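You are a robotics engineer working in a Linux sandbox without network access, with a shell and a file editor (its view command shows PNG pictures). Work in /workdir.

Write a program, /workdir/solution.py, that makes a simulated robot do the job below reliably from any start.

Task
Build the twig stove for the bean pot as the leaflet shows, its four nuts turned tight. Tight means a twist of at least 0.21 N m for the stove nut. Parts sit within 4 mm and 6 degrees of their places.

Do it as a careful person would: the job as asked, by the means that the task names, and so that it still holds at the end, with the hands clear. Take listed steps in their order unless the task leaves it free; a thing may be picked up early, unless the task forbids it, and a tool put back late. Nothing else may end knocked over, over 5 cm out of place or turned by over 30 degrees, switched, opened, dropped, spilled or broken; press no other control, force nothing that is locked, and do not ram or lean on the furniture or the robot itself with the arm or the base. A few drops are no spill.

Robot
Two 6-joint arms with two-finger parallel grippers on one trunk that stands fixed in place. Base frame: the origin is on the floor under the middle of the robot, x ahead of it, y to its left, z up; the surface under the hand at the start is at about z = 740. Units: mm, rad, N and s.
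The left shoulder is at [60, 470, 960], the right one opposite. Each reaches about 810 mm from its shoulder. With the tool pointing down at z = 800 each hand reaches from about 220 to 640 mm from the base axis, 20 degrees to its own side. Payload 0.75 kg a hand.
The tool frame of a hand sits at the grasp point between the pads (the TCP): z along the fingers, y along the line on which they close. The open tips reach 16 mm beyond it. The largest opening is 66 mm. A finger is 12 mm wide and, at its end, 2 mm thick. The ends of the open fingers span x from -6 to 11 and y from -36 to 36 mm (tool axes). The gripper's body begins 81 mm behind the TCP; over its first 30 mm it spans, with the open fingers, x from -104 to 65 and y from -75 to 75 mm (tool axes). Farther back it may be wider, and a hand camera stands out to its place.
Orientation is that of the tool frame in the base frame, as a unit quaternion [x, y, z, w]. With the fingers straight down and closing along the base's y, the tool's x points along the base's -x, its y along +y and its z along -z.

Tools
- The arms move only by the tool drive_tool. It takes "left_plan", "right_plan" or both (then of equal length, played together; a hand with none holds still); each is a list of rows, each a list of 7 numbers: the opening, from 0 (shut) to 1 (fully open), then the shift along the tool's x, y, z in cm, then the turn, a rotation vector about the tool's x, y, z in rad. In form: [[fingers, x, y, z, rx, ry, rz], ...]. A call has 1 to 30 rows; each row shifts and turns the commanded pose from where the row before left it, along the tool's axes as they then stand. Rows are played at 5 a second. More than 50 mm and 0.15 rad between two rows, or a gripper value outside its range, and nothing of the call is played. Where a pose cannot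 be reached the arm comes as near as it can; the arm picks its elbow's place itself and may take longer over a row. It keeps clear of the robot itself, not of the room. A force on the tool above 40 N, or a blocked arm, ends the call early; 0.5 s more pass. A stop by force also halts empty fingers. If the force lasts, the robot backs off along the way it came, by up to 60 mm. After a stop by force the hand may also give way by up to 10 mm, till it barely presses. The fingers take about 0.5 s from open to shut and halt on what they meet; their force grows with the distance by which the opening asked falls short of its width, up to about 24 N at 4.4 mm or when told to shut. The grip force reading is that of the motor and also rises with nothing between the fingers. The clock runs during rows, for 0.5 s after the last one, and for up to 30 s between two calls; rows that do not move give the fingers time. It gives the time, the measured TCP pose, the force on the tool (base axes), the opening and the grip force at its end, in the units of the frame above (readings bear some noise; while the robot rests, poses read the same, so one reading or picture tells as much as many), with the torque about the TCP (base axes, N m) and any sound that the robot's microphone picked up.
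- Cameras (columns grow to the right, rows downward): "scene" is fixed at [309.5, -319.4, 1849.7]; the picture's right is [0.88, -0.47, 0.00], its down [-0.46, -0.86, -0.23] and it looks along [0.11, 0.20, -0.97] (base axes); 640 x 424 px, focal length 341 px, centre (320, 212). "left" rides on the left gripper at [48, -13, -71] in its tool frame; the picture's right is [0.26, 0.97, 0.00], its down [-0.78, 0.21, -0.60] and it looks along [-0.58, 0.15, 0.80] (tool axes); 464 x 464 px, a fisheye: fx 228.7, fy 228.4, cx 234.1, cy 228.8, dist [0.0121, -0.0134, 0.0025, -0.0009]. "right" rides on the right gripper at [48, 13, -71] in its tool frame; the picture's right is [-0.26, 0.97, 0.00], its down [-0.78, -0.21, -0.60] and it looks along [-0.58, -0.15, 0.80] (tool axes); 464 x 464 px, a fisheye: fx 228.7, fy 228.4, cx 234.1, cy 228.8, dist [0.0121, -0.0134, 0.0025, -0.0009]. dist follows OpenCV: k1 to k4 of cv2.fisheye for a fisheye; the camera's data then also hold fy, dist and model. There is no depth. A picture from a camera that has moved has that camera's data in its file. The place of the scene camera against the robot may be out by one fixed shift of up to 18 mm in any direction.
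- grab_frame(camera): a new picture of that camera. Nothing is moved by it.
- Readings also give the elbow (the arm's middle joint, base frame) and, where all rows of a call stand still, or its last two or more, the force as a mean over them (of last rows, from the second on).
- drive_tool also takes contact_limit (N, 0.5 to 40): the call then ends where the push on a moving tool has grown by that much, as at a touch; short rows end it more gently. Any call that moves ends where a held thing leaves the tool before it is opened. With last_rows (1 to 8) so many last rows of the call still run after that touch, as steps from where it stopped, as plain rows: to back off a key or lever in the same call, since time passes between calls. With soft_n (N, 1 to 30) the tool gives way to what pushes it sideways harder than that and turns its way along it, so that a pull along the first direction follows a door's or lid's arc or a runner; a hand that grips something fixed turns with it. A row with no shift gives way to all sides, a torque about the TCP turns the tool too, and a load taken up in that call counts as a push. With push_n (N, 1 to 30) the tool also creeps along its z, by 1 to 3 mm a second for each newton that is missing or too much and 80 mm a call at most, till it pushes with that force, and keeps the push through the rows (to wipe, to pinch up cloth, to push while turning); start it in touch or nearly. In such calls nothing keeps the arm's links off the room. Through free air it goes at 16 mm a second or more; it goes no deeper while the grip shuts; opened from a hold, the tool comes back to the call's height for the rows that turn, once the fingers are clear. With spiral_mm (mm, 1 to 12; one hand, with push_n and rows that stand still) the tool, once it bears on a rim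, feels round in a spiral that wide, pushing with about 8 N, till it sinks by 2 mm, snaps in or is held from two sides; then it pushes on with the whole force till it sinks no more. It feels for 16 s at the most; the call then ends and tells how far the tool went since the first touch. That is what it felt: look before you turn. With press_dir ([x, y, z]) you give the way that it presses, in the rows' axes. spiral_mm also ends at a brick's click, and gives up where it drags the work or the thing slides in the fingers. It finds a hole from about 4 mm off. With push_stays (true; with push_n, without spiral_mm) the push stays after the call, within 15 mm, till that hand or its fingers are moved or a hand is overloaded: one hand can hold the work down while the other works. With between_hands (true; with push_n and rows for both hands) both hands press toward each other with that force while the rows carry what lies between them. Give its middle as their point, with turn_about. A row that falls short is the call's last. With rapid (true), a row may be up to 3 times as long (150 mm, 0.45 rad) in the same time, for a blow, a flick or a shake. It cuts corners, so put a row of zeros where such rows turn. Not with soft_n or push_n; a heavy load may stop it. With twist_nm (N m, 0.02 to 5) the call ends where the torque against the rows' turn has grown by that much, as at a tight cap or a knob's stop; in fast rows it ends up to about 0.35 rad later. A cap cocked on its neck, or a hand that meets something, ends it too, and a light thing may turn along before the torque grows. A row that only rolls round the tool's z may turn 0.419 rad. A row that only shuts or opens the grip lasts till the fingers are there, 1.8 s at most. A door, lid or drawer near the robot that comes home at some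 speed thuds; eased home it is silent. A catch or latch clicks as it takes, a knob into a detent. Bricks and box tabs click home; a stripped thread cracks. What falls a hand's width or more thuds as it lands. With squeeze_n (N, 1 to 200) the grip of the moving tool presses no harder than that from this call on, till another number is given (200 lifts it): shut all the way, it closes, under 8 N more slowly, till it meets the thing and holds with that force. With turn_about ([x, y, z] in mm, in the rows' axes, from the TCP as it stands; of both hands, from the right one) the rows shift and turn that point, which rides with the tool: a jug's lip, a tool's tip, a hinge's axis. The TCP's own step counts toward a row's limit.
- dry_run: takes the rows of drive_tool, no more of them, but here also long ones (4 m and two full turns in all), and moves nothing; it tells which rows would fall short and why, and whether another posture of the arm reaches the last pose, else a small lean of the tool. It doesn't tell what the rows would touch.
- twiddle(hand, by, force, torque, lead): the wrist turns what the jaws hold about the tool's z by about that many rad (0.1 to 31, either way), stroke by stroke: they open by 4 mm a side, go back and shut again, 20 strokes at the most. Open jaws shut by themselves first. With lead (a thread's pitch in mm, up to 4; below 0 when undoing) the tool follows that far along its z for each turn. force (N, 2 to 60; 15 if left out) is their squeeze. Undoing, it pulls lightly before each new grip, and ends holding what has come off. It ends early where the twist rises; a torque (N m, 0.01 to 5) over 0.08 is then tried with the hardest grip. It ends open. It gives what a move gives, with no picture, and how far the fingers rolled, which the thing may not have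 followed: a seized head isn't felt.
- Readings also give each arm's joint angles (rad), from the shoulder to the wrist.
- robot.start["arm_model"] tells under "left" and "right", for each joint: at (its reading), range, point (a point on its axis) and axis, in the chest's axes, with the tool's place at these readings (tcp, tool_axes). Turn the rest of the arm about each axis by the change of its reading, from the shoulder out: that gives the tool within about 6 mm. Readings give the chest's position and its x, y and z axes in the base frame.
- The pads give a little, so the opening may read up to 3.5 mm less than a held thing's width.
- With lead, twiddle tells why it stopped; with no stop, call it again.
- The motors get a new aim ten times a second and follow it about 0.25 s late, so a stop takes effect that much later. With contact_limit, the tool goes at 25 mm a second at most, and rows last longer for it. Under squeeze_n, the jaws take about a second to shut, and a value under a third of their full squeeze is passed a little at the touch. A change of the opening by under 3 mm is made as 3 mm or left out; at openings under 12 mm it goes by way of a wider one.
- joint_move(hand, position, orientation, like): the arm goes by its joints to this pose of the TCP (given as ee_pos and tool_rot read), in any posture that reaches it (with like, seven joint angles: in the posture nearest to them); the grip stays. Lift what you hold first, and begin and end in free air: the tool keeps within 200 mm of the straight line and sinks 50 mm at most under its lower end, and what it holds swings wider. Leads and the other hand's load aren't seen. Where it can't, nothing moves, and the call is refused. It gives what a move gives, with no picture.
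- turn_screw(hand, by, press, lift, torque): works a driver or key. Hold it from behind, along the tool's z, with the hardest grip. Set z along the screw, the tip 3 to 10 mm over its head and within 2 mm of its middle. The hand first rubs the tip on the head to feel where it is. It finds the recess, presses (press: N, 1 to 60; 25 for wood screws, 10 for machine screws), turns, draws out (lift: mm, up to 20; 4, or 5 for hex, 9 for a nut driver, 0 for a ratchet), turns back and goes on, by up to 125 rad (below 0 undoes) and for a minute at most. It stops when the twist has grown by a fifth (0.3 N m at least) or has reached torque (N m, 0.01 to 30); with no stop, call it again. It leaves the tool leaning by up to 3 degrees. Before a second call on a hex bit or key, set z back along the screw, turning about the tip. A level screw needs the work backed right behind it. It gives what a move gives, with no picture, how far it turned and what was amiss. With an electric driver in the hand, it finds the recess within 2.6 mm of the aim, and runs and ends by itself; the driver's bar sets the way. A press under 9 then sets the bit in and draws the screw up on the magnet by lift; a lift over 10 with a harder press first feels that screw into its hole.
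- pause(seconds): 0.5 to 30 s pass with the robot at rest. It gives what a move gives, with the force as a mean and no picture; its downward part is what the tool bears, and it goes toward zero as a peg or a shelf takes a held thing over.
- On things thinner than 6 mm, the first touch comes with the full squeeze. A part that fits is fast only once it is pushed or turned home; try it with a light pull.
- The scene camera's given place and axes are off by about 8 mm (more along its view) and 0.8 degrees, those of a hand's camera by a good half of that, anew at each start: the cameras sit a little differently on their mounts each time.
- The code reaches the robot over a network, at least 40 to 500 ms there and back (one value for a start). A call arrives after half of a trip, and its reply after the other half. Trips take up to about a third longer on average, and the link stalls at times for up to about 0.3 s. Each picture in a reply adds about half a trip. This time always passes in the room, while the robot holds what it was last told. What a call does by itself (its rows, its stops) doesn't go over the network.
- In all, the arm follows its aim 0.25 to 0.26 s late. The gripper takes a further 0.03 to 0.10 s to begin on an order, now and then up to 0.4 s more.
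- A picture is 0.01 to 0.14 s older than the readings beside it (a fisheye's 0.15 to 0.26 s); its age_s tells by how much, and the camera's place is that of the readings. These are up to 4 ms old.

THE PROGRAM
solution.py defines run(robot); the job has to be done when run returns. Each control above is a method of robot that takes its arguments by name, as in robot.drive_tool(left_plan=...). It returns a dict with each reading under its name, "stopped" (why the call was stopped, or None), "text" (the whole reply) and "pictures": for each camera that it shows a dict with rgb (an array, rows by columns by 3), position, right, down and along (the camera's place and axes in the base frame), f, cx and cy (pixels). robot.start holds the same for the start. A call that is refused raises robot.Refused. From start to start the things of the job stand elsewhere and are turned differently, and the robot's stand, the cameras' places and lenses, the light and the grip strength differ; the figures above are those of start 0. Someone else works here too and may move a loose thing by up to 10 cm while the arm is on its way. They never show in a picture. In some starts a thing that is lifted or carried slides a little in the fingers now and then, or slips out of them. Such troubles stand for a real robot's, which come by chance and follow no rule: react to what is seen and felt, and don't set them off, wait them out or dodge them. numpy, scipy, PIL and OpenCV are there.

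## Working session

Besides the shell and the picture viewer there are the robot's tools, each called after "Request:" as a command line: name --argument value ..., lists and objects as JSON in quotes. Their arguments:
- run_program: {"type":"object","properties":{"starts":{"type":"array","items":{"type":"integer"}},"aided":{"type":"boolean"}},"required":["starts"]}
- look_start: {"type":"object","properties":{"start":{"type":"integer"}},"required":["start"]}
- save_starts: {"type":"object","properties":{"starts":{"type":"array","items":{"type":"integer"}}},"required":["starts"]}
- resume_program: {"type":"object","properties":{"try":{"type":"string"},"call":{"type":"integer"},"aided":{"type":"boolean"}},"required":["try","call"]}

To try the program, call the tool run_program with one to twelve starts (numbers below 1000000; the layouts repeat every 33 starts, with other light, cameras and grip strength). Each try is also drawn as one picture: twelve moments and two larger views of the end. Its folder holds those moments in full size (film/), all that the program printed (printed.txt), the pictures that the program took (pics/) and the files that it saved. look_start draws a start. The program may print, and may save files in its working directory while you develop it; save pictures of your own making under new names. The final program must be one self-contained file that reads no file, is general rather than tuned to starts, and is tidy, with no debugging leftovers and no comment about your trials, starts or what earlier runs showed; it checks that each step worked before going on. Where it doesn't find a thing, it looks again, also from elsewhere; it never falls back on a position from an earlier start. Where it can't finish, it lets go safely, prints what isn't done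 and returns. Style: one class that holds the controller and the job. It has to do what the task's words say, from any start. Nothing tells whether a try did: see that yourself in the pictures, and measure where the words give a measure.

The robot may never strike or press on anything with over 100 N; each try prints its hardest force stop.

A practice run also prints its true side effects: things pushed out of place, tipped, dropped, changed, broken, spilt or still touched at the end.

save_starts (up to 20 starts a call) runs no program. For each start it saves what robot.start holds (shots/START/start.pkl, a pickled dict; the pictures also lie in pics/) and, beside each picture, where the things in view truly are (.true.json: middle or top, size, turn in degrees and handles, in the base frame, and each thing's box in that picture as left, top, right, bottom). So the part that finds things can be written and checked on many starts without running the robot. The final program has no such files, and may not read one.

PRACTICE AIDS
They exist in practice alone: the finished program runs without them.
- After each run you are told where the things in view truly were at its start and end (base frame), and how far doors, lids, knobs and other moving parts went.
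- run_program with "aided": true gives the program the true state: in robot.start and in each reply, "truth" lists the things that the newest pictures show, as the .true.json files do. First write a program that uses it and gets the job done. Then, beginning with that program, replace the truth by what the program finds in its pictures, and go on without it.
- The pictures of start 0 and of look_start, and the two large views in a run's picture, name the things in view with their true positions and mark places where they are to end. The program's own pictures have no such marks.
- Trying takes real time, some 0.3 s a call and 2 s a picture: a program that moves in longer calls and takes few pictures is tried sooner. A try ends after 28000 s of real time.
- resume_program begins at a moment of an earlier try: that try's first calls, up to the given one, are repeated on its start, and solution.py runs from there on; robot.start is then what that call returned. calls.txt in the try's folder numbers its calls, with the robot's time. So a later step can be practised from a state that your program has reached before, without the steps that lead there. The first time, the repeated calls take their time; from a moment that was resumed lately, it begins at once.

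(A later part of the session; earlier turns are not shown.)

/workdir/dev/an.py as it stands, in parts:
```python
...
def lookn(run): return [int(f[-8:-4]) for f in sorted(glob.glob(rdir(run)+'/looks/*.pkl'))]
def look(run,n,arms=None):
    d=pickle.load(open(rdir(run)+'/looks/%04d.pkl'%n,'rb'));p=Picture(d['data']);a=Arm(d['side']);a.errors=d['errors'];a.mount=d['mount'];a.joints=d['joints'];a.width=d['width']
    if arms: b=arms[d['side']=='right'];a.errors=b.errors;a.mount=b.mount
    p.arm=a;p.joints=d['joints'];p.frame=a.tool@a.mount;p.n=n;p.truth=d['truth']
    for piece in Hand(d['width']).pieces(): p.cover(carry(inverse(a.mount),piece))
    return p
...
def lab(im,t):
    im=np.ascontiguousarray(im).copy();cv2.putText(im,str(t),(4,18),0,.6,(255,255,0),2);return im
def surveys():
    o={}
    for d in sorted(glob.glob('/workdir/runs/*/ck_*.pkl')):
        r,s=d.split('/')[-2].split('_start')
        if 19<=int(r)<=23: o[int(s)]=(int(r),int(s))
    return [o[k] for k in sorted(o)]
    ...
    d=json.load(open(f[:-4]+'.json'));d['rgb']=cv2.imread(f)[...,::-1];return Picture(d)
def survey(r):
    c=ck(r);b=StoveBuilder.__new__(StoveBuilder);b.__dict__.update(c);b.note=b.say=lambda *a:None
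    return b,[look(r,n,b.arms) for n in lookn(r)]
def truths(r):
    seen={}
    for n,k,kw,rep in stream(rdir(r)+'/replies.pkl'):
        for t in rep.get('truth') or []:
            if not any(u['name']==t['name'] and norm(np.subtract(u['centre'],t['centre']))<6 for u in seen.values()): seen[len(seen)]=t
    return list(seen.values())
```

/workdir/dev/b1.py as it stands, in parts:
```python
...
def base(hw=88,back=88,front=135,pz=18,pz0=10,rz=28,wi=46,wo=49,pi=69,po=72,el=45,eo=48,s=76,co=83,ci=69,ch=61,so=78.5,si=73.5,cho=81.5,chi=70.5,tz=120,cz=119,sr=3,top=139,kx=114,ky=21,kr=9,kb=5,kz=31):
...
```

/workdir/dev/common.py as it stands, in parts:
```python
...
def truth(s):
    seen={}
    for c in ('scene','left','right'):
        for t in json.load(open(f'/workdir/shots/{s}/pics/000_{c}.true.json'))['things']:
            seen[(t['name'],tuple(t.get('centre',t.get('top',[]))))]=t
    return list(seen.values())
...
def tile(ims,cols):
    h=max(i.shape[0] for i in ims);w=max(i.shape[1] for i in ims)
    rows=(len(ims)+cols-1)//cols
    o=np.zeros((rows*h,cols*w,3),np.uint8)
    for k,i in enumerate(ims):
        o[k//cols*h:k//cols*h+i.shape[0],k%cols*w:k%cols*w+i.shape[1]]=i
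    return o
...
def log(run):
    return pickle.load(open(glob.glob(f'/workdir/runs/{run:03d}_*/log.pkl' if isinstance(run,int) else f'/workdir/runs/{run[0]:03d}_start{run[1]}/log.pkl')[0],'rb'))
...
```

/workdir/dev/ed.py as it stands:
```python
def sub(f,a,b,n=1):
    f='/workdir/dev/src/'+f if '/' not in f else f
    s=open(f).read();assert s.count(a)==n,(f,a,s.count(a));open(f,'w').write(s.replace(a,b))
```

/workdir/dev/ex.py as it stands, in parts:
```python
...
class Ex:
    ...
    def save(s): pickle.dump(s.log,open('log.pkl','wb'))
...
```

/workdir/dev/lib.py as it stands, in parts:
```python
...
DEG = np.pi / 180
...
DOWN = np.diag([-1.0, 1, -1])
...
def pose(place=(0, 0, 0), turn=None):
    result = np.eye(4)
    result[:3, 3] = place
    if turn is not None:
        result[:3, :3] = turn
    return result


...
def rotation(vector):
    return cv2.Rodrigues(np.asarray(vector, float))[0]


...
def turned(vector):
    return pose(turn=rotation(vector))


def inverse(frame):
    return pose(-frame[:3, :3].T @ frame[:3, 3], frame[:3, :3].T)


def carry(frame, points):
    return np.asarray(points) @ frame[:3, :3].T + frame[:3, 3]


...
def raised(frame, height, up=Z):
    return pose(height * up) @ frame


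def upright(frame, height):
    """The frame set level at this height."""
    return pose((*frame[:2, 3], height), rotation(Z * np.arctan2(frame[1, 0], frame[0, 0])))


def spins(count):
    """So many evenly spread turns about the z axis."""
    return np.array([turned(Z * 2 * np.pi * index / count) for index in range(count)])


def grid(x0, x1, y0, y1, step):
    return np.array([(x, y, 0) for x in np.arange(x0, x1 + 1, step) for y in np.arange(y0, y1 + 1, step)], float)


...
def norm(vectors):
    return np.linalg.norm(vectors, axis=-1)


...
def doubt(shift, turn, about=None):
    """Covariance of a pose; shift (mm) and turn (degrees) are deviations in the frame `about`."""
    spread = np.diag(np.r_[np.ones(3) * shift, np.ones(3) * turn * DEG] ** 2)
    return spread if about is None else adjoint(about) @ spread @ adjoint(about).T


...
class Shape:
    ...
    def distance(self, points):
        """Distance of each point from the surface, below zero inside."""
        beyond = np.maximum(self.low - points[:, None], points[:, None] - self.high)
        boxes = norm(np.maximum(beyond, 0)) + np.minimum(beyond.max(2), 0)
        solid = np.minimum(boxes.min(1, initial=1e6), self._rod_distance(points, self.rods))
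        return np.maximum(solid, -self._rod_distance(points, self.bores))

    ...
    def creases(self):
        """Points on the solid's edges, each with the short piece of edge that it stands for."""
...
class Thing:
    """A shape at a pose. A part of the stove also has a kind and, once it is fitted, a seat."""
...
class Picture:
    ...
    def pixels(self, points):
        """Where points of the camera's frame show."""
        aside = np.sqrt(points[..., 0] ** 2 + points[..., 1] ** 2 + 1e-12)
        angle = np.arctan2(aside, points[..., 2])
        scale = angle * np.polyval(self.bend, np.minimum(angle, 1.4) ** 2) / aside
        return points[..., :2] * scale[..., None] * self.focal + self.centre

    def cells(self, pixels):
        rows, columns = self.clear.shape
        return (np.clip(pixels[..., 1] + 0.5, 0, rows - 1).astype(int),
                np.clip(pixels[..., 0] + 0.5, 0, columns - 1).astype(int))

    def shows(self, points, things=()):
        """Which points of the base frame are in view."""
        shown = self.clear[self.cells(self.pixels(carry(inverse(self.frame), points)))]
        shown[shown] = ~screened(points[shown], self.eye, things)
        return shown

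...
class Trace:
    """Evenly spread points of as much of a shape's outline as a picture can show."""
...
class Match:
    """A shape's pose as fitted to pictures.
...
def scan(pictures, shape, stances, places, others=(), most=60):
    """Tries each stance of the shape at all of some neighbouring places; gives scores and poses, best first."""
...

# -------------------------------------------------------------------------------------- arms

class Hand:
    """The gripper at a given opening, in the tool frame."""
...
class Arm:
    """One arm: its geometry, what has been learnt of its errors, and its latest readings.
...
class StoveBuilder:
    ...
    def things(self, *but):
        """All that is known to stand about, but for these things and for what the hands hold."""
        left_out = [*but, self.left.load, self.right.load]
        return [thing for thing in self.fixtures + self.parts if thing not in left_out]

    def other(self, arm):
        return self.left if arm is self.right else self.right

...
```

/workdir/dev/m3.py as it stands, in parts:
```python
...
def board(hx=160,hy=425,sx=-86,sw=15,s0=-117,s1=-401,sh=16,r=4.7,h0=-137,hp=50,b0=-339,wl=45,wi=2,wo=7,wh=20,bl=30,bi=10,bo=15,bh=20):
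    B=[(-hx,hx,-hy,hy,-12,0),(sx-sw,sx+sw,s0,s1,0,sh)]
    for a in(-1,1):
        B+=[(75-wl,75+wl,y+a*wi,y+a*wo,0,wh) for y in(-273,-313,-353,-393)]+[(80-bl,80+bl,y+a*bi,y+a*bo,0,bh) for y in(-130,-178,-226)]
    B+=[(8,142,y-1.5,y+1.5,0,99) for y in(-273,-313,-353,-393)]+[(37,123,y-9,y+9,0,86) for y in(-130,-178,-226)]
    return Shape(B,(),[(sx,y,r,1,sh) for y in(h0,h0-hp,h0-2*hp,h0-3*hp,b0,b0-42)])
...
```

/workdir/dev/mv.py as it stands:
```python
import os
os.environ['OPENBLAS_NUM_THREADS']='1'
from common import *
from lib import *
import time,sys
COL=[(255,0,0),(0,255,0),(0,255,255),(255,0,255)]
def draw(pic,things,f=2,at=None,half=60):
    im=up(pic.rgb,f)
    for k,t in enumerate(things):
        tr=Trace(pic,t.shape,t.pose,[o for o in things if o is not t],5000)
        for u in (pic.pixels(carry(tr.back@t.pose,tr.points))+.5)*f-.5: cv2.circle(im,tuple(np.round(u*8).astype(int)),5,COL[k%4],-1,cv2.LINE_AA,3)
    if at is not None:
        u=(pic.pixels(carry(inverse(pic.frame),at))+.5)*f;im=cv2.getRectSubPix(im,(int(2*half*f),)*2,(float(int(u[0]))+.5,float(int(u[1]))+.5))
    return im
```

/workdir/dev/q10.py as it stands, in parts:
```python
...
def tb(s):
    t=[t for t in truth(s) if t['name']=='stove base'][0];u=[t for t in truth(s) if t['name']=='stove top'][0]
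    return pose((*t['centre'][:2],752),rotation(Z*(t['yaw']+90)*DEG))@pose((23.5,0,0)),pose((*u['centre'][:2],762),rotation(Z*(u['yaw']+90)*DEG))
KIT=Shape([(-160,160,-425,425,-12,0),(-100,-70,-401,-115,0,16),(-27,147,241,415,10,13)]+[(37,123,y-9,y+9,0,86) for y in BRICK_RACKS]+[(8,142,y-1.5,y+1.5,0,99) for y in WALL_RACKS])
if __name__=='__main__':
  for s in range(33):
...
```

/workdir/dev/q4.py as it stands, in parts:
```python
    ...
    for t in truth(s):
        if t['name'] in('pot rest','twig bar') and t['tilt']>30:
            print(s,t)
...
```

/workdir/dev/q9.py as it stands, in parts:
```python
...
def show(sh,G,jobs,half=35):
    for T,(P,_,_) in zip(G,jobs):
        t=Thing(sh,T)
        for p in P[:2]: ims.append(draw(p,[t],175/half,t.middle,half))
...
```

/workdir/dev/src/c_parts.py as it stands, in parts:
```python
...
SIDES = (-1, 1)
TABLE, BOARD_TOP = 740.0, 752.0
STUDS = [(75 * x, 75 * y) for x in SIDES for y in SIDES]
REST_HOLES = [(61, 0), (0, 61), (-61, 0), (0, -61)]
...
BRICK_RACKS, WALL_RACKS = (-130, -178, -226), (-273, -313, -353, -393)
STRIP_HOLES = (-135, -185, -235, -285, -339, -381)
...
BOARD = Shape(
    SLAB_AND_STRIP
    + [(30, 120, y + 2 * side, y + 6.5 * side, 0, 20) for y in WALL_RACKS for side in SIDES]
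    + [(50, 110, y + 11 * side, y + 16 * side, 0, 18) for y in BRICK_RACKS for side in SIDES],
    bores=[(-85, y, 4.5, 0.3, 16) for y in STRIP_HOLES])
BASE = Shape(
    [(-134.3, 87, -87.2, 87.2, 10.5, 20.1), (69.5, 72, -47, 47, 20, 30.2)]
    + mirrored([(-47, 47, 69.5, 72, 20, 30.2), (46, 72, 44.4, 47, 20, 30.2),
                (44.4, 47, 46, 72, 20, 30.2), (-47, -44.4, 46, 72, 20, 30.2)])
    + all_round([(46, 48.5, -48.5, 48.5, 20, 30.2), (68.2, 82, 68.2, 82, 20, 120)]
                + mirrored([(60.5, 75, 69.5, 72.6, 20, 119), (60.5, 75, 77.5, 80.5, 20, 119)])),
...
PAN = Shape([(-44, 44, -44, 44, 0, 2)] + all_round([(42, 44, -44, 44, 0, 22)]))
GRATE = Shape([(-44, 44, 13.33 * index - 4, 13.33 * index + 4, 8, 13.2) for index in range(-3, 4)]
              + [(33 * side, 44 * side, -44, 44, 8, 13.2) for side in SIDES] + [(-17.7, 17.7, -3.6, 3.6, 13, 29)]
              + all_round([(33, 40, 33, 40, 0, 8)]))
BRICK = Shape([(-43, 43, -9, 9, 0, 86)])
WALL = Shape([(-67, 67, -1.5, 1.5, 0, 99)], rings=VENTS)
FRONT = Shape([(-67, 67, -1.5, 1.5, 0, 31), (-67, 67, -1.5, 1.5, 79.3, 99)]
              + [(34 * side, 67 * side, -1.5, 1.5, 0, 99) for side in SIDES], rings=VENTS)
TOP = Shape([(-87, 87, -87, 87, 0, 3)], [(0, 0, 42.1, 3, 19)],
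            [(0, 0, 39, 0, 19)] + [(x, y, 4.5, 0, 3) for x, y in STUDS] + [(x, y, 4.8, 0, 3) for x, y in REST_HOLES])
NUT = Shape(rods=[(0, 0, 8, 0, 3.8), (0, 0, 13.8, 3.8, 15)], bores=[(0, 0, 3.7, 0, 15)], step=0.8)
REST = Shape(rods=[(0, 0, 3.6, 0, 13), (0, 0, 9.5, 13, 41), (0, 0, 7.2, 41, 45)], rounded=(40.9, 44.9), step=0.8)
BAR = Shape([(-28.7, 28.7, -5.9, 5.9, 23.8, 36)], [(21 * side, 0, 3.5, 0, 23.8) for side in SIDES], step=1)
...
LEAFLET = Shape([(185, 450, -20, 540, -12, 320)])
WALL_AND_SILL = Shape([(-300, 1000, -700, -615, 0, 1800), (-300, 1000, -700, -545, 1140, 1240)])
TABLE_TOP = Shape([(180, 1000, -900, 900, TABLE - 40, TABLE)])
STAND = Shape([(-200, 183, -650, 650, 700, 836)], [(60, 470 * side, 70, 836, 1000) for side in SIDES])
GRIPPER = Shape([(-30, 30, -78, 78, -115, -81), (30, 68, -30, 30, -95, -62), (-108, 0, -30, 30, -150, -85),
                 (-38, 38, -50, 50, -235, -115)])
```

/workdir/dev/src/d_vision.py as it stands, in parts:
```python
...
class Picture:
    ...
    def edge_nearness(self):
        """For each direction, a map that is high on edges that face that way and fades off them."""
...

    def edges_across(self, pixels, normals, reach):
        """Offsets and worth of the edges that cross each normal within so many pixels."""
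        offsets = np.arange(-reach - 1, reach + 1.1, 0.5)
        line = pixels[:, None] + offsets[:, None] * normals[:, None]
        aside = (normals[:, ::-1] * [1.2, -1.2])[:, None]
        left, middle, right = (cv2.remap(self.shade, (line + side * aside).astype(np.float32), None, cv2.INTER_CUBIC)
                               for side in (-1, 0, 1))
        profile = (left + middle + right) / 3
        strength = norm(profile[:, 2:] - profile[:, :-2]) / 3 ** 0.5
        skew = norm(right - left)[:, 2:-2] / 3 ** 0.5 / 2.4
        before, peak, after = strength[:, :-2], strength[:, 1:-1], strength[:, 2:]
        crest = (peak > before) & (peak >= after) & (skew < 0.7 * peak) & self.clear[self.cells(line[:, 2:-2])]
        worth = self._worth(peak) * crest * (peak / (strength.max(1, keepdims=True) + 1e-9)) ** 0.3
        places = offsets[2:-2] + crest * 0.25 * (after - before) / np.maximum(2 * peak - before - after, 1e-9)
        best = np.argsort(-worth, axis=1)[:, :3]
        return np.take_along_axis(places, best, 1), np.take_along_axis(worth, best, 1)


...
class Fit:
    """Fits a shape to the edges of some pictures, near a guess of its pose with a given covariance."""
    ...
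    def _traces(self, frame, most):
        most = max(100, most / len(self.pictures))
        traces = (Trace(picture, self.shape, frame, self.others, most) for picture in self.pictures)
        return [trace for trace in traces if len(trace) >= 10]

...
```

View /workdir/view/a.png

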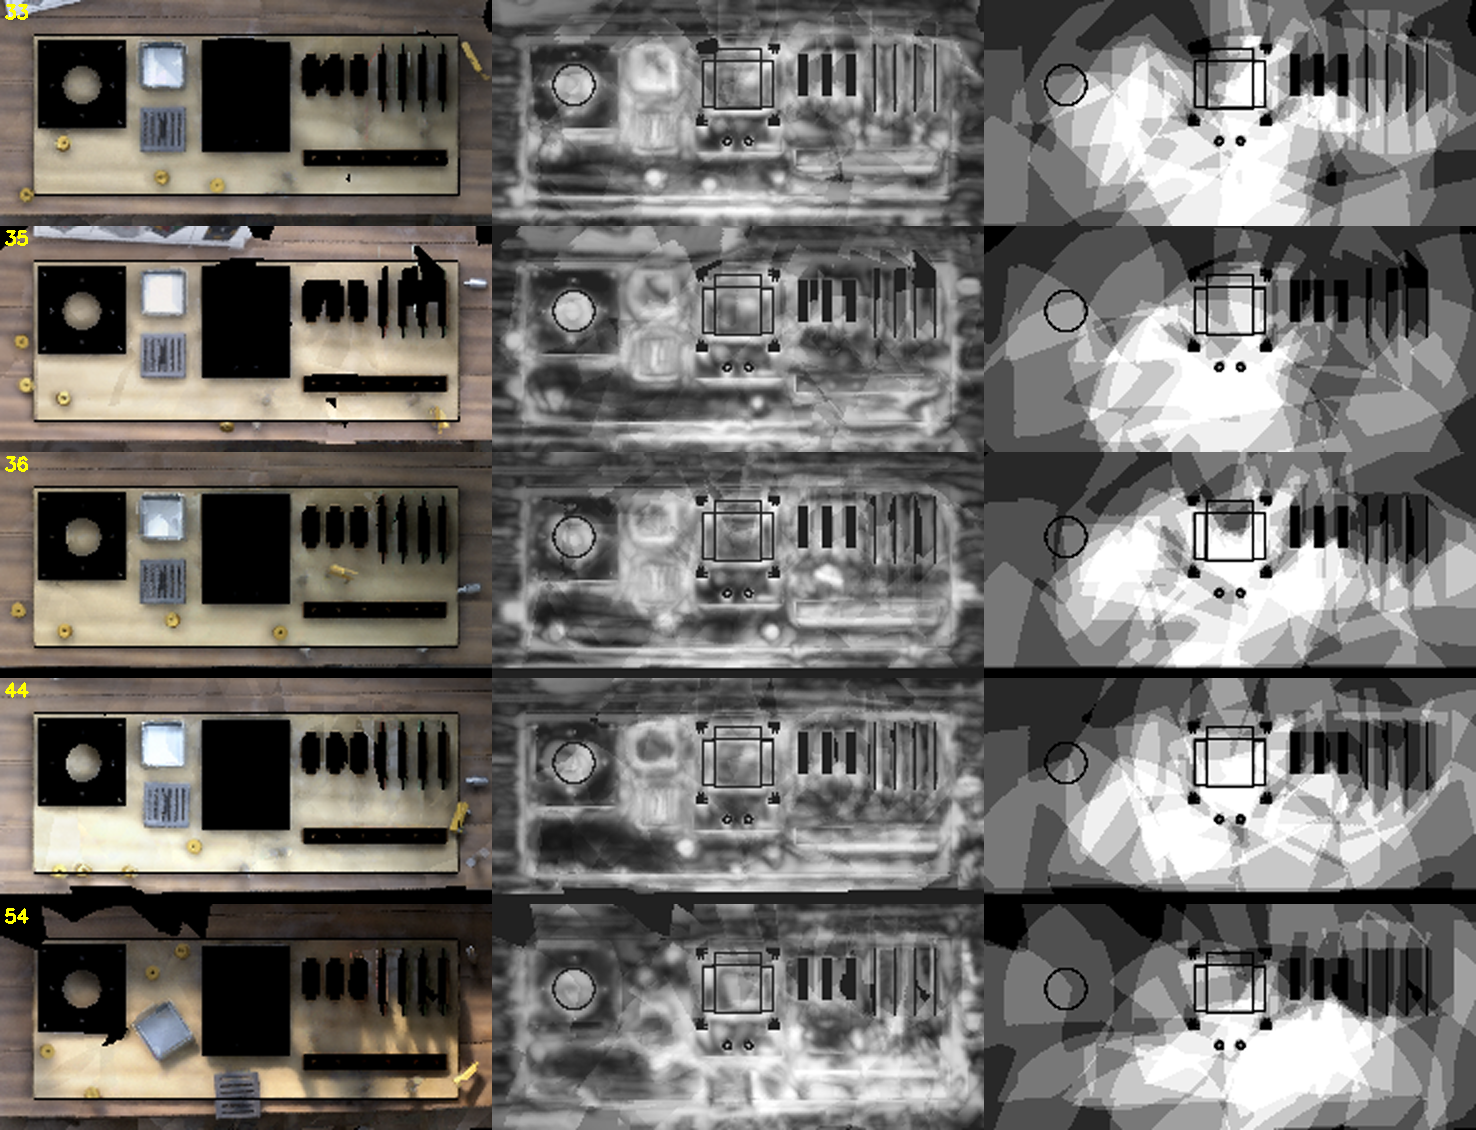

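```bash
cd /workdir/dev; cat > q14.py <<'E'
from an import *
def enclosed(p,known):
    L=p.edge_nearness*p.clear
    for t in known:
        tr=Trace(p,t.shape,t.pose,[o for o in known if o is not t],5000)
        if not len(tr): continue
        for k in (-.35,0,.35):
            M=np.zeros(L.shape,np.uint8) if k<0 else M
            M[(tr.facing,*p.cells(p.pixels(carry(tr.back@t.pose,tr.points+k*tr.runs))))]=1
        M=M|np.roll(M,1,0)|np.roll(M,-1,0)
        for l,m in zip(L,M): l[cv2.dilate(m,np.ones((7,7),np.uint8))>0]=0
    L=np.maximum(L-.3,0)/.7
    C=[]
    for d,l in enumerate(L):
        v=np.array([np.cos(d*np.pi/8),np.sin(d*np.pi/8)]);k=np.zeros((61,61),np.uint8)
        cv2.line(k,tuple(np.round(30+2*v).astype(int)),tuple(np.round(30+15*v).astype(int)),1)
        k2=k.copy();cv2.line(k2,tuple(np.round(30+2*v).astype(int)),tuple(np.round(30+26*v).astype(int)),1)
        C.append((np.sqrt(cv2.dilate(l,k).clip(0)*cv2.dilate(l,k[::-1,::-1]).clip(0)),(cv2.dilate(l,k2).clip(0)+cv2.dilate(l,k2[::-1,::-1]).clip(0))/2))
    C=np.array(C)
    return cv2.GaussianBlur((C[:,0]*np.roll(C[:,1],4,0)).max(0),(0,0),1.5)
if __name__=='__main__':
  ims=[]
  for r in [x for x in surveys() if x[1] in map(int,sys.argv[1:])]:
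    b,ps=survey(r);K=b.board.pose;known=[b.base,b.board,Thing(RACKED,K),Thing(TOP,K@pose((60,328,10))),b.fixtures[1]]
    g=grid(-220,230,-490,490,4);shape=(len(np.unique(g[:,0])),-1);on=(abs(g[:,0])<160)&(abs(g[:,1])<425);g[:,2]=-12*~on
    t=time.time();best=0;col=[]
    maps=[enclosed(p,known[:4]) for p in ps]
    for h in (10,20,30):
        pts=carry(K,g+h*Z);S=0;N=0
        for p,m in zip(ps,maps):
            w=(norm(pts-p.eye)<380);w[w]=p.shows(pts[w],known);c=p.cells(p.pixels(carry(inverse(p.frame),pts)));S=S+w*np.sqrt(m[c]);N=N+w
            if h==10: col.append(np.where(w[:,None],p.rgb[c],np.nan))
        best=np.maximum(best,(S/(N+.5))**2)
    print(r,time.time()-t,sum(t['name']=='stove nut' for t in truths(r)))
    f=lambda a:up(np.ascontiguousarray(a.reshape(*shape,3)[::-1,::-1]).astype(np.uint8),2)
    ims+=[lab(f(np.nan_to_num(np.nanmedian(col,0))),r[1]),f(np.repeat(np.clip(best*500,0,255)[:,None],3,1))]
    for t in truths(r):
        if t['name'] in('pot rest','twig bar'): q=carry(inverse(K),t['centre']);cv2.circle(ims[-1],(int((490-q[1])/2),int((230-q[0])/2)),12,(255,0,0))
  save('a.png',tile(ims,2))
E
python3 q14.py 33 35 36 44 54 2>&1 | grep -v -i "warn\|ims"
```

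```text
(20, 33) 1.4852335453033447 1
(21, 35) 1.3503742218017578 0
(20, 36) 1.4285428524017334 0
(20, 44) 1.375150442123413 0
(21, 54) 1.3596737384796143 0
```

View /workdir/view/a.png

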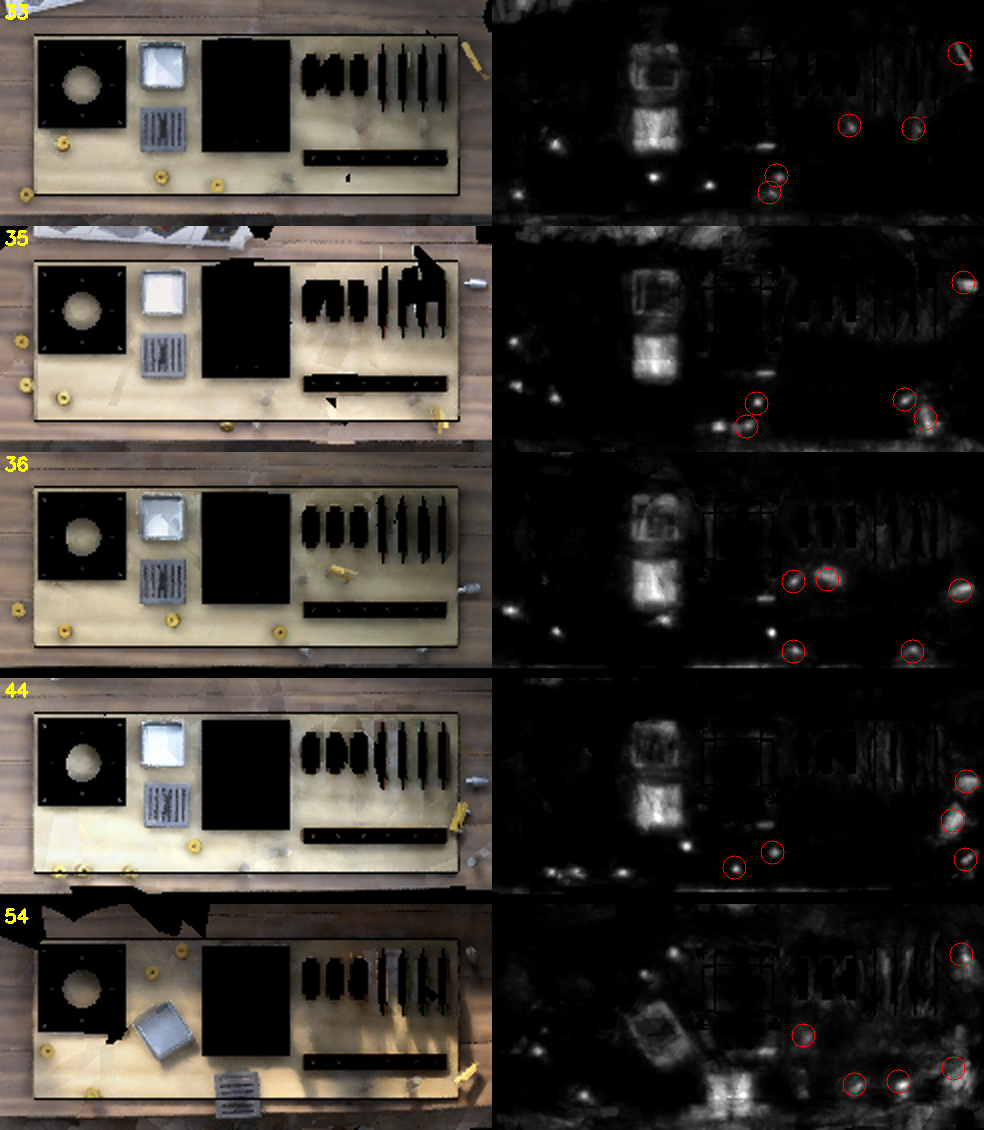

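```bash
cd /workdir/dev; cat > q15.py <<'E'
from q14 import *
from multiprocessing import Pool
def stances(shape,leans):
    """leans: (rotation vector in degrees, number of headings)"""
    out=[]
    for lean,count in leans:
        f=turned(np.multiply(lean,DEG))@pose(-shape.middle);f=raised(f,-carry(f,shape.creases[0])[:,2].min())
        out+=list(spins(count)@f)
    return out
KINDS={'stove nut':(NUT,stances(NUT,[(0*X,1),(180*X,1),(22*X,8),(45*X,12),(68*X,12)]),4),
 'pot rest':(REST,stances(REST,[(0*X,1),(180*X,1),(90*X,20),(70*X,20)]),4),
 'twig bar':(BAR,stances(BAR,[(0*X,12),(180*X,12),(90*X,24),(17*Y,24),(64*X,24)]),1),
 'ash pan':(PAN,stances(PAN,[(0*X,48)])[:12],1),'fire grate':(GRATE,stances(GRATE,[(0*X,48)])[:24],1)}
KINDS['twig bar']=(BAR,[s for l in ([(0*X,24)],[(180*X,24)]) for s in stances(BAR,l)[:12]]+stances(BAR,[(90*X,24),(17*Y,24),(64*X,24)]),1)
def ground(K,pts):
    q=carry(inverse(K),pts);return np.where((abs(q[:,0])<160)&(abs(q[:,1])<425),752.,740.)
def identify(ps,K,name,place,known,reach):
    shape,sts,_=KINDS[name];big=shape.radius>50
    own=sorted([p for p in ps if p.shows(place[None],known)[0]],key=lambda p:norm(p.eye-place))[:4]
    if not own: return Match(pose(place))
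    flat=grid(-reach,reach,-reach,reach,4 if big else 3)+place*[1,1,0];lv=ground(K,flat*[1,1,0]+(flat-place)*[1.5,1.5,0]+750*Z)
    places=np.vstack([flat+z*Z for z in np.arange(lv.min(),lv.max()+1,6)])
    g=scan(own[:3],shape,sts,places,known,150 if big else 50)
    ms=[Fit(own,shape,f,doubt(2,5 if big else 7,pose(shape.middle)),known).best(2) for sc,f in g[:3] if sc>.85*g[0][0]]
    m=max(ms,key=merit);m.sc=g[0][0];m.n=len(own);return m
def one(r):
    b,ps=survey(r);K=b.board.pose;known=[b.base,b.board,Thing(RACKED,K),Thing(TOP,K@pose((60,328,10)))];t0=time.time();out='%d'%r[1];T=truths(r);res=[]
    g=grid(-220,230,-490,490,4);shape=(len(np.unique(g[:,0])),-1);pts=carry(K,g);pts[:,2]=ground(K,pts)
    def hints():
        maps=[enclosed(p,known) for p in ps];R=[]
        for h in (10,20,30):
            q=pts+h*Z;S=0;N=0
            for p,m in zip(ps,maps):
                w=(norm(q-p.eye)<380)&(q[:,0]>195);w[w]=p.shows(q[w],known+b.fixtures[1:2]+b.fixtures[4:5]);S=S+w*np.sqrt(m[p.cells(p.pixels(carry(inverse(p.frame),q)))]);N=N+w
            R.append((S/(N+.5))**2)
        v=np.max(R,0)
        for t in known[:1]+known[3:]:
            q=carry(inverse(t.pose),pts)[:,:2];v[((q>t.shape.bounds[0,:2]-4)&(q<t.shape.bounds[1,:2]+4)).all(1)]=0
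        return v,pts+Z*10*(1+np.argmax(R,0))[:,None]
    def err(name,m):
        d=[norm(carry(m.pose,KINDS[name][0].middle)-t['centre']) for t in T if t['name']==name];return min(d+[99])
    for name in ('fire grate','ash pan'):
        v,q=hints();v=cv2.blur(v.reshape(shape),(21,21)).ravel();pl=q[v.argmax()]
        m=identify(ps,K,name,pl,known,24);known.append(Thing(KINDS[name][0],m.pose));out+=' %s %.2f/%.0f'%(name[-3:],m.share,err(name,m))
    v,q=hints();v=cv2.GaussianBlur(v.reshape(shape),(0,0),1.).ravel();out+=' |'
    for k in range(13):
        i=v.argmax();ms={n:identify(ps,K,n,q[i],known,rr) for n,rr in (('stove nut',9),('pot rest',12),('twig bar',21))};n=max(ms,key=lambda n:ms[n].merit);m=ms[n];res.append((n,m,q[i],v[i]))
        out+=' %s%02d:%02d/%02d%s'%(n.split()[1][0],v[i]*100,m.share*100,sorted(x.share for x in ms.values())[1]*100,'*' if err(n,m)<5 else '')
        v[norm(q-q[i])<28]=0
        if m.share>.5: v[KINDS[n][0].distance(carry(inverse(m.pose),q))<14]=0;known.append(Thing(KINDS[n][0],m.pose))
    pickle.dump(res,open('/tmp/det%d.pkl'%r[1],'wb'))
    return out+' %.0fs'%(time.time()-t0)
if __name__=='__main__':
    for o in Pool(2).imap(one,[x for x in surveys() if len(sys.argv)<2 or x[1] in map(int,sys.argv[1:])]): print(o)
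E
python3 q15.py 33 35 36 44 54 45
```

```text
33 ate 0.64/5 pan 0.60/7 | n36:75/44 n31:77/41 n29:68/34 n26:69/42 r20:64/44 r17:59/26 b17:86/49 r17:57/30* r12:60/22 b11:42/33 b09:35/34 n08:36/31 n08:48/43 20s
35 ate 0.60/6 pan 0.21/99 | n34:59/36 r31:57/43 n26:70/37 n26:66/39 n25:64/30 r25:64/37* r23:69/36* r22:58/35* b21:74/42* n16:40/40 b16:46/42 b15:37/29 n14:40/36 21s
36 ate 0.70/2 pan 0.64/4 | n36:76/33 n34:79/43 r30:61/41* n27:85/37 n26:77/31 b26:74/40* r23:68/39* r22:66/23* r21:58/31* r12:66/40* b08:75/26* n08:85/81 b08:73/25* 20s
44 ate 0.68/1 pan 0.23/99 | n36:78/36 n29:63/31 n25:49/48 n24:70/36 r23:77/30* n23:64/39 b23:42/36 r22:73/23* r20:61/29* b16:35/31 b12:36/32 b12:51/38 n12:44/41 20s
45 ate 0.72/3 pan 0.27/99 | n37:76/32 n32:75/28 n31:78/50 r30:67/34* n30:61/27 r25:68/42* r25:75/35* b24:49/38 b17:57/38 b16:63/59 r16:64/25* b13:39/38 b10:43/36 19s
54 ate 0.71/5 pan 0.20/99 | r39:80/51 r27:76/34 n26:76/39 n26:67/33 n24:67/53 r24:66/50 b19:46/38 b18:50/38 n18:77/43 r18:69/26 b18:40/33 b18:40/36 r17:40/35 19s
```

```bash
cd /workdir/dev; cat > q16.py <<'E'
from q15 import *
ims=[]
for r in [x for x in surveys() if x[1] in map(int,sys.argv[2:])]:
    b,ps=survey(r);K=b.board.pose;known=[b.base,b.board,Thing(RACKED,K),Thing(TOP,K@pose((60,328,10)))]
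    res=pickle.load(open('/tmp/det%d.pkl'%r[1],'rb'));t=[t for t in truths(r) if sys.argv[1] in t['name']][0];c=np.array(t['centre'],float);print(t)
    n,m,q,v=max([x for x in res if norm(x[2]-c)<35],key=lambda x:x[1].share);print(n,m.share,q)
    own=sorted([p for p in ps if p.shows(c[None],known)[0]],key=lambda p:norm(p.eye-c))[:4]
    ims+=[lab(draw(p,[Thing(KINDS[n][0],m.pose)],4,c,40),(r[1],int(norm(p.eye-c)))) for p in own]+[np.zeros((9,9,3),np.uint8)]*(4-len(own))
save('a.png',tile(ims,4))
E
python3 q16.py bar 44 45 54
```

```text
{'name': 'twig bar', 'centre': [323.0, -426.0, 755.0], 'size': [58.0, 12.0, 36.0], 'yaw': 159.0, 'tilt': 64, 'foot_top_z': [736.0, 773.0]}Traceback (most recent call last):
  File "/workdir/dev/q16.py", line 6, in <module>
    n,m,q,v=max([x for x in res if norm(x[2]-c)<35],key=lambda x:x[1].share);print(n,m.share,q)
            ~~~^^^^^^^^^^^^^^^^^^^^^^^^^^^^^^^^^^^^^^^^^^^^^^^^^^^^^^^^^^^^^
ValueError: max() iterable argument is empty
```

View /workdir/view/a.png

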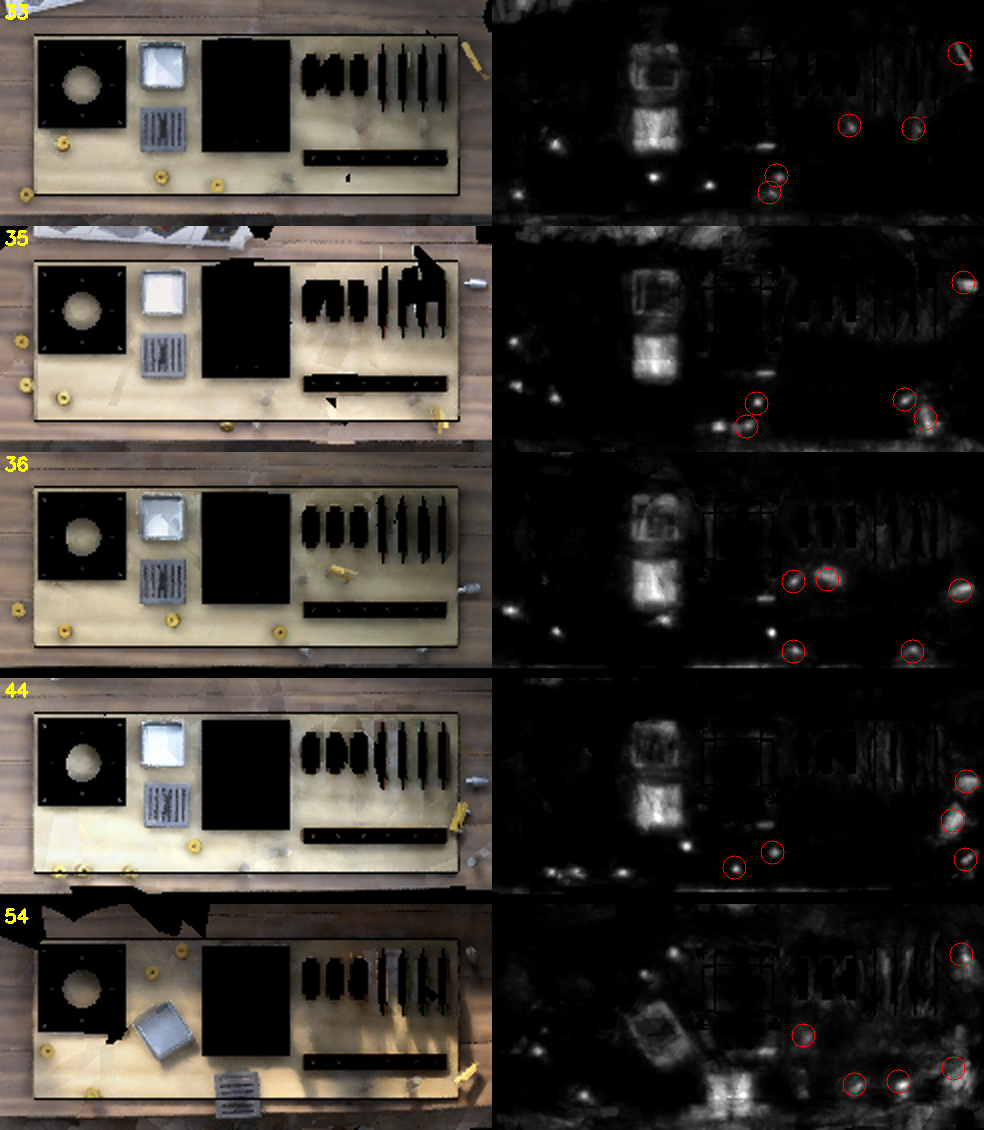

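```bash
cd /workdir/dev; python3 - <<'E'
from ed import sub
open('src/c_parts.py','a').write('''PINCH = np.array([4.0, 0, 11])


def at(x, y, z, heading=0):
    return pose((x, y, z), rotation(Z * heading * DEG))


class Kind:
    """What all parts of one sort have in common.

    folds: in how many turns about its z axis the part is the same; None if it is round
    seats: its places on the base
    racks: the places on the board that are made for it
    leans: the turns (degrees) by which it may be tipped when it lies about
    pinches: points by which to take it, each with the heading of the fingers' flats and the width between them
    tilts: by how many degrees the hand may lean, about the line on which the fingers close
    gape: the room to leave at each finger
    entry: the height over its seat at which it begins to be guided
    fall: the height over its seat at which it is let go
    """

    def __init__(self, name, shape, folds, seats, racks, leans, pinches, tilts, gape, entry, fall=0):
        self.name, self.shape, self.seats, self.racks = name, shape, seats, racks
        self.gape, self.entry, self.fall = gape, entry, fall
        self.round, self.small = folds is None, shape.radius < 50
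        self.folds = spins(folds or 20)
        self.stances = [stance for lean in [0 * X, *leans] for stance in self._stances(lean)]
        self.grips, self.widths, self.strains = map(np.array, zip(*[
            (at(*point, heading) @ pose(turn=rotation(Y * tilt * DEG) @ DOWN) @ pose(-PINCH), width,
             (tilt / 40) ** 2 + 0.3 * rank)
            for rank, group in enumerate(pinches) for point, heading, width in group
            for tilt in sorted({side * tilt for tilt in tilts for side in SIDES})]))

    def _stances(self, lean):
        """The part, tipped like this, with its middle over the origin and its foot on the ground, in all headings."""
        frame = turned(lean * DEG) @ pose(-self.shape.middle)
        frames = spins(24 if self.small else 48) @ raised(frame, -carry(frame, self.shape.creases[0])[:, 2].min())
        return frames if norm(lean) % 180 else frames[:len(frames) // len(self.folds)]


PANS = Kind("ash pan", PAN, 4, [at(0, 0, 20)], [at(95, 165, 0)], [],
            [[((0, 43, 17.5), heading, 2) for heading in (0, 180)]], (0, 15, 30, 45), gape=10, entry=10.2, fall=1)
GRATES = Kind("fire grate", GRATE, 2, [at(0, 0, 34)], [at(-30, 165, 0)], [12 * X, 12 * Y],
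              [[((0, 0, 22.5), 0, 7.2)], [((0, 0, 22.5), 90, 35.4)]], (0, 15, 30, 45), gape=11, entry=8)
BRICKS = Kind("fire brick", BRICK, 2, [at(59, 0, 20, 90), at(0, 59, 20), at(0, -59, 20)],
              [at(80, y, 0) for y in BRICK_RACKS], [90 * X],
              [[((0, 0, 74), 0, 18)], [((14 * side, 0, 74), 0, 18) for side in SIDES]], (0, 15, 30, 40, 50),
              gape=7, entry=10.2)
EDGE_PINCHES = [[((x * side, 0, 89), 0, 3) for side in SIDES] for x in (0, 15, 30)]
WALLS = Kind("stove wall", WALL, 2, [at(75, 0, 20, 90), at(0, 75, 20), at(0, -75, 20)],
             [at(75, y, 0) for y in WALL_RACKS[1:]], [90 * X], EDGE_PINCHES, (0, 15, 30, 40, 50),
             gape=8, entry=99, fall=6)
FRONTS = Kind("stove front", FRONT, 2, [at(-75, 0, 20, 90)], [at(75, WALL_RACKS[0], 0)], [90 * X],
              EDGE_PINCHES, (0, 15, 30, 40, 50), gape=8, entry=99, fall=2)
TOPS = Kind("stove top", TOP, 4, [at(0, 0, 120)], [at(60, 328, 10)], [],
            [[(rotation(Z * around * DEG) @ (0, 40.5, 11.5), around + heading, 3.3)
              for around in (0, 30, 60) for heading in (0, 180)]], (0, 12, 24, 36), gape=9, entry=19)
NUTS = Kind("stove nut", NUT, None, [at(x, y, 123) for x, y in STUDS], [], [22 * X, 45 * X, 68 * X, 90 * X, 180 * X],
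            [[((0, 0, 11), 0, 27)]], (0, 10, 20, 30, 40, 50), gape=9, entry=16, fall=8)
RESTS = Kind("pot rest", REST, None, [at(x, y, 110) for x, y in REST_HOLES],
             [at(-85, y, 3) for y in STRIP_HOLES[:4]], [70 * X, 90 * X, 180 * X],
             [[((0, 0, 33), 0, 19)]], (0, 12, 24, 36, 48, 60), gape=10, entry=13, fall=1)
BARS = Kind("twig bar", BAR, 2, [at(-113.2, 0, 20, 90)], [at(-85, np.mean(STRIP_HOLES[4:]), 0, 90)],
            [17 * Y, 65 * X, 90 * X, 115 * X, 180 * X],
            [[((0, 0, 32), 0, 11.8)], [((0, 0, 32), 90, 57.4)]], (0, 12, 24, 36, 48, 60), gape=10, entry=13.8, fall=1)
STEPS = [PANS, GRATES, BRICKS, WALLS, FRONTS, TOPS, NUTS, RESTS, BARS]


''')
sub('c_parts.py','-235, -115)])\n\n\nPINCH','-235, -115)])\nPINCH')
sub('d_vision.py','''    def edges_across(self''','''    def enclosure(self, known):
        """A map that is high inside small closed outlines, other than those of the known things."""
        explained = np.zeros(self.edge_nearness.shape, np.uint8)
        for thing in known:
            trace = Trace(self, thing.shape, thing.pose, [other for other in known if other is not thing], 3000)
            explained[(trace.facing, *self.cells(self.pixels(carry(trace.back @ thing.pose, trace.points))))] = 1
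        explained |= np.roll(explained, 1, 0) | np.roll(explained, -1, 0)
        narrow, long = [], []
        for index, layer in enumerate(self.edge_nearness):
            layer = np.maximum(layer - 0.3, 0) / 0.7 * (cv2.dilate(explained[index], np.ones((7, 7))) == 0)
            way, sides = rotation(Z * index * np.pi / self.DIRECTIONS)[:2, 0], []
            for reach in (15, -15, 26, -26):
                ends = np.round(26 + np.outer([2 * np.sign(reach), reach], way)).astype(int).tolist()
                sides.append(cv2.dilate(layer, cv2.line(np.zeros((53, 53), np.uint8), *ends, 1)).clip(0))
            narrow.append(np.sqrt(sides[0] * sides[1]))
            long.append((sides[2] + sides[3]) / 2)
        return np.sqrt(cv2.GaussianBlur(np.max(narrow * np.roll(long, self.DIRECTIONS // 2, 0), 0), (0, 0), 1.5))

    def edges_across(self''')
sub('d_vision.py','''

# -------------------------------------------------------------------------------------- arms''','''

def nearest_views(pictures, point, things, count=4):
    showing = [picture for picture in pictures if picture.shows(point[None], things)[0]]
    return sorted(showing, key=lambda picture: norm(picture.eye - point))[:count]


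class Search:
    """Looks for loose parts on and around the board, in pictures from several sides."""

    AREA, STEP = (-260, 260, -540, 540), 4
    DECKS = {BOARD: 0, BASE: 20, TOP: 3}

    def __init__(self, pictures, board, known):
        self.pictures, self.board, self.known = pictures, board, list(known)
        self.spots = carry(board.pose, grid(*self.AREA, self.STEP))
        self.layout = (self.AREA[1] - self.AREA[0]) // self.STEP + 1, -1

    def ground(self, points):
        """The height of what a thing would lie on at each of these points."""
        heights = np.full(len(points), TABLE)
        for thing in self.known:
            if thing.shape in self.DECKS:
                local, (low, high) = carry(inverse(thing.pose), points)[:, :2], thing.shape.bounds[:, :2]
                over = ((local > low) & (local < high)).all(1)
                heights = np.maximum(heights, over * (thing.pose[2, 3] + self.DECKS[thing.shape]))
        return heights

    def hints(self, size, count):
        """The likeliest places of unknown things of this size."""
        outlined = [thing for thing in self.known if thing.shape.radius < 500 and thing.shape is not LEAFLET]
        self.spots[:, 2] = self.ground(self.spots)
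        points = np.vstack([self.spots + height * Z for height in (10, 20, 30)])
        votes, views = np.zeros(len(points)), np.zeros(len(points))
        for picture in self.pictures:
            shown = (norm(points - picture.eye) < 380) & (points[:, 0] > 195)
            shown[shown] = picture.shows(points[shown], self.known)
            cells = picture.cells(picture.pixels(carry(inverse(picture.frame), points[shown])))
            votes[shown] += picture.enclosure(outlined)[cells]
            views += shown
        votes = (votes / (views + 0.5)).reshape(3, -1) ** 2
        places = self.spots + np.outer(10 + 10 * votes.argmax(0), Z)
        votes = cv2.GaussianBlur(votes.max(0).reshape(self.layout), (0, 0), size / self.STEP).ravel()
        for _ in range(count):
            if votes.max() > 0.02:
                place = places[votes.argmax()]
                votes[norm(places - place) < max(26, 1.6 * size)] = 0
                yield place

    def identify(self, kind, place):
        """The best match of such a part about this place, in any of its stances."""
        pictures = nearest_views(self.pictures, place, self.known)
        if not pictures:
            return Match(pose(place))
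        reach = 0.55 * kind.shape.radius
        offsets = grid(-reach, reach, -reach, reach, 3 if kind.small else 4)
        heights = self.ground(place + 1.5 * offsets)
        places = np.vstack([offsets + (*place[:2], height)
                            for height in np.linspace(heights.min(), heights.max(), 3 if np.ptp(heights) else 1)])
        guesses = scan(pictures[:3], kind.shape, kind.stances, places, self.near(place), 50 if kind.small else 150)
        spread = doubt(2, 7, pose(kind.shape.middle))
        return max((Fit(pictures, kind.shape, guess, spread, self.near(place)).best(2)
                    for score, guess in guesses[:3] if score >= 0.85 * guesses[0][0]), key=merit)

    def near(self, place):
        return [thing for thing in self.known if thing.shape.distance(carry(inverse(thing.pose), [place]))[0] < 90]

    def accept(self, kind, match, wanted):
        """Takes a match for a part if it is clear and lies where nothing else does."""
        part = Thing(kind.shape, match.pose, kind)
        taken = any(other.kind and norm(other.middle - part.middle) < 20 for other in self.known)
        self.log.append((kind.name, match.share, match.length, part.middle, taken)) #DEV
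        if match.share > (0.5 if kind.small else 0.4) and match.length > 100 and not taken:
            self.known.append(part)
            wanted.remove(kind)

    def find(self, kinds):
        """As many parts of this list of kinds as the pictures show."""
        wanted, before = list(kinds), len(self.known)
        self.log = [] #DEV
        large = [kind for kind in STEPS if kind in wanted and not kind.small]
        racked = [Thing(kind.shape, self.board.pose @ rack, kind) for kind in large for rack in kind.racks]
        for guess in racked:
            if guess.kind in wanted:
                others = [thing for thing in self.known[:before] + racked if norm(thing.middle - guess.middle) > 15]
                pictures = nearest_views(self.pictures, carry(guess.pose, guess.shape.bounds[1] * Z), others)
                match = Fit(pictures, guess.shape, guess.pose, doubt((3, 3, 1), 2), others).best()
                self.accept(guess.kind, match, wanted)
        for group in [[kind] for kind in large[::-1]] + [[kind for kind in STEPS if kind.small]]:
            if set(group) & set(wanted):
                for place in self.hints(*((4, 8 + len(wanted)) if group[0].small else (24, 6))):
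                    matches = [(kind, self.identify(kind, place)) for kind in group if kind in wanted]
                    if matches:
                        self.accept(*max(matches, key=lambda pair: pair[1].merit), wanted)
        return self.known[before:]


# -------------------------------------------------------------------------------------- arms''')
sub('d_vision.py','most = max(100, most / len(self.pictures))','most = max(100, most / max(1, len(self.pictures)))')
E
sh build.sh
cat >> dv.py <<'E'
E
cat > pk.py <<'E'
"""pickle shapes and kinds by name, so that checkpoints survive edits"""
import copyreg,lib
def named(n): return getattr(lib,n)
def red(o):
    for k,v in vars(lib).items():
        if v is o: return named,(k,)
    return object.__reduce_ex__(o,2)
copyreg.pickle(lib.Shape,red);copyreg.pickle(lib.Kind,red)
E
sed -i 's/^from lib import \*$/from lib import *\nimport pk/' dv.py mv.py
python3 - <<'E'
from ed import sub
sub('./an.py','''    return b,[look(r,n,b.arms) for n in lookn(r)]''','''    for t,s in zip(b.fixtures,(TABLE_TOP,STAND,BOARD,BASE,LEAFLET,WALL_AND_SILL)): t.shape=s
    aside=min(b.board.pose[1,3],-18)
    if len(b.fixtures)<6: b.fixtures.append(Thing(WALL_AND_SILL,pose(Y*aside)))
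    for a in b.arms: a.__dict__.update({**Arm(a.side).__dict__,**{k:v for k,v in a.__dict__.items() if k!='home'}})
    b.right.elbow_room=20-aside
    return b,[look(r,n,b.arms) for n in lookn(r)] if pics else None''')
sub('./an.py','def survey(r):','def survey(r,pics=True):')
E
cat > q17.py <<'E'
from q10 import *
from multiprocessing import Pool
def one(r):
    b,ps=survey(r);t0=time.time();S=Search(ps,b.board,b.things());W=[k for k in STEPS for _ in k.seats];P=S.find(W);T=truths(r)+truth(r[1]%33)
    pickle.dump(P,open('/tmp/parts%d.pkl'%r[1],'wb'))
    B,Tp=tb(r[1]%33);C=B@inverse(upright(b.base.pose,752))
    out='%d %2.0fs'%(r[1],time.time()-t0)
    for k in STEPS:
        out+=' '+k.name.split()[1][0].upper()
        for p in P:
            if p.kind is k:
                e=min([norm(carry(C,p.middle)-t['centre']) for t in T if t['name']==k.name]+[99]);sh=[l[1] for l in S.log if norm(l[3]-p.middle)<1e-6][0];tl=np.arccos(min(1,p.pose[2,2]))/DEG
                out+=' %02d'%(sh*100)+('' if e<9 or k is NUTS else '!%d'%e)+('<%d'%tl if tl>8 else '')
        out+=' MISS'*(len(k.seats)-sum(p.kind is k for p in P))
    return out
if __name__=='__main__':
    for o in Pool(2).imap(one,[x for x in surveys() if len(sys.argv)<2 or x[1] in map(int,sys.argv[1:])]): print(o,flush=True)
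E
timeout 570 python3 q17.py
```

```text
Traceback (most recent call last):
  File "<stdin>", line 91, in <module>
  File "/workdir/dev/ed.py", line 3, in sub
    s=open(f).read();assert s.count(a)==n,(f,a,s.count(a));open(f,'w').write(s.replace(a,b))
                            ^^^^^^^^^^^^^
AssertionError: ('/workdir/dev/src/d_vision.py', '\n\n# -------------------------------------------------------------------------------------- arms', 0)
multiprocessing.pool.RemoteTraceback: 
"""
Traceback (most recent call last):
  File "/workdir/dev/q17.py", line 4, in one
    b,ps=survey(r);t0=time.time();S=Search(ps,b.board,b.things());W=[k for k in STEPS for _ in k.seats];P=S.find(W);T=truths(r)+truth(r[1]%33)
                                    ^^^^^^
NameError: name 'Search' is not defined
"""

The above exception was the direct cause of the following exception:

Traceback (most recent call last):
  File "/workdir/dev/q17.py", line 17, in <module>
    for o in Pool(2).imap(one,[x for x in surveys() if len(sys.argv)<2 or x[1] in map(int,sys.argv[1:])]): print(o,flush=True)
             ~~~~~~~~~~~~^^^^^^^^^^^^^^^^^^^^^^^^^^^^^^^^^^^^^^^^^^^^^^^^^^^^^^^^^^^^^^^^^^^^^^^^^^^^^^^^
NameError: name 'Search' is not defined
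```

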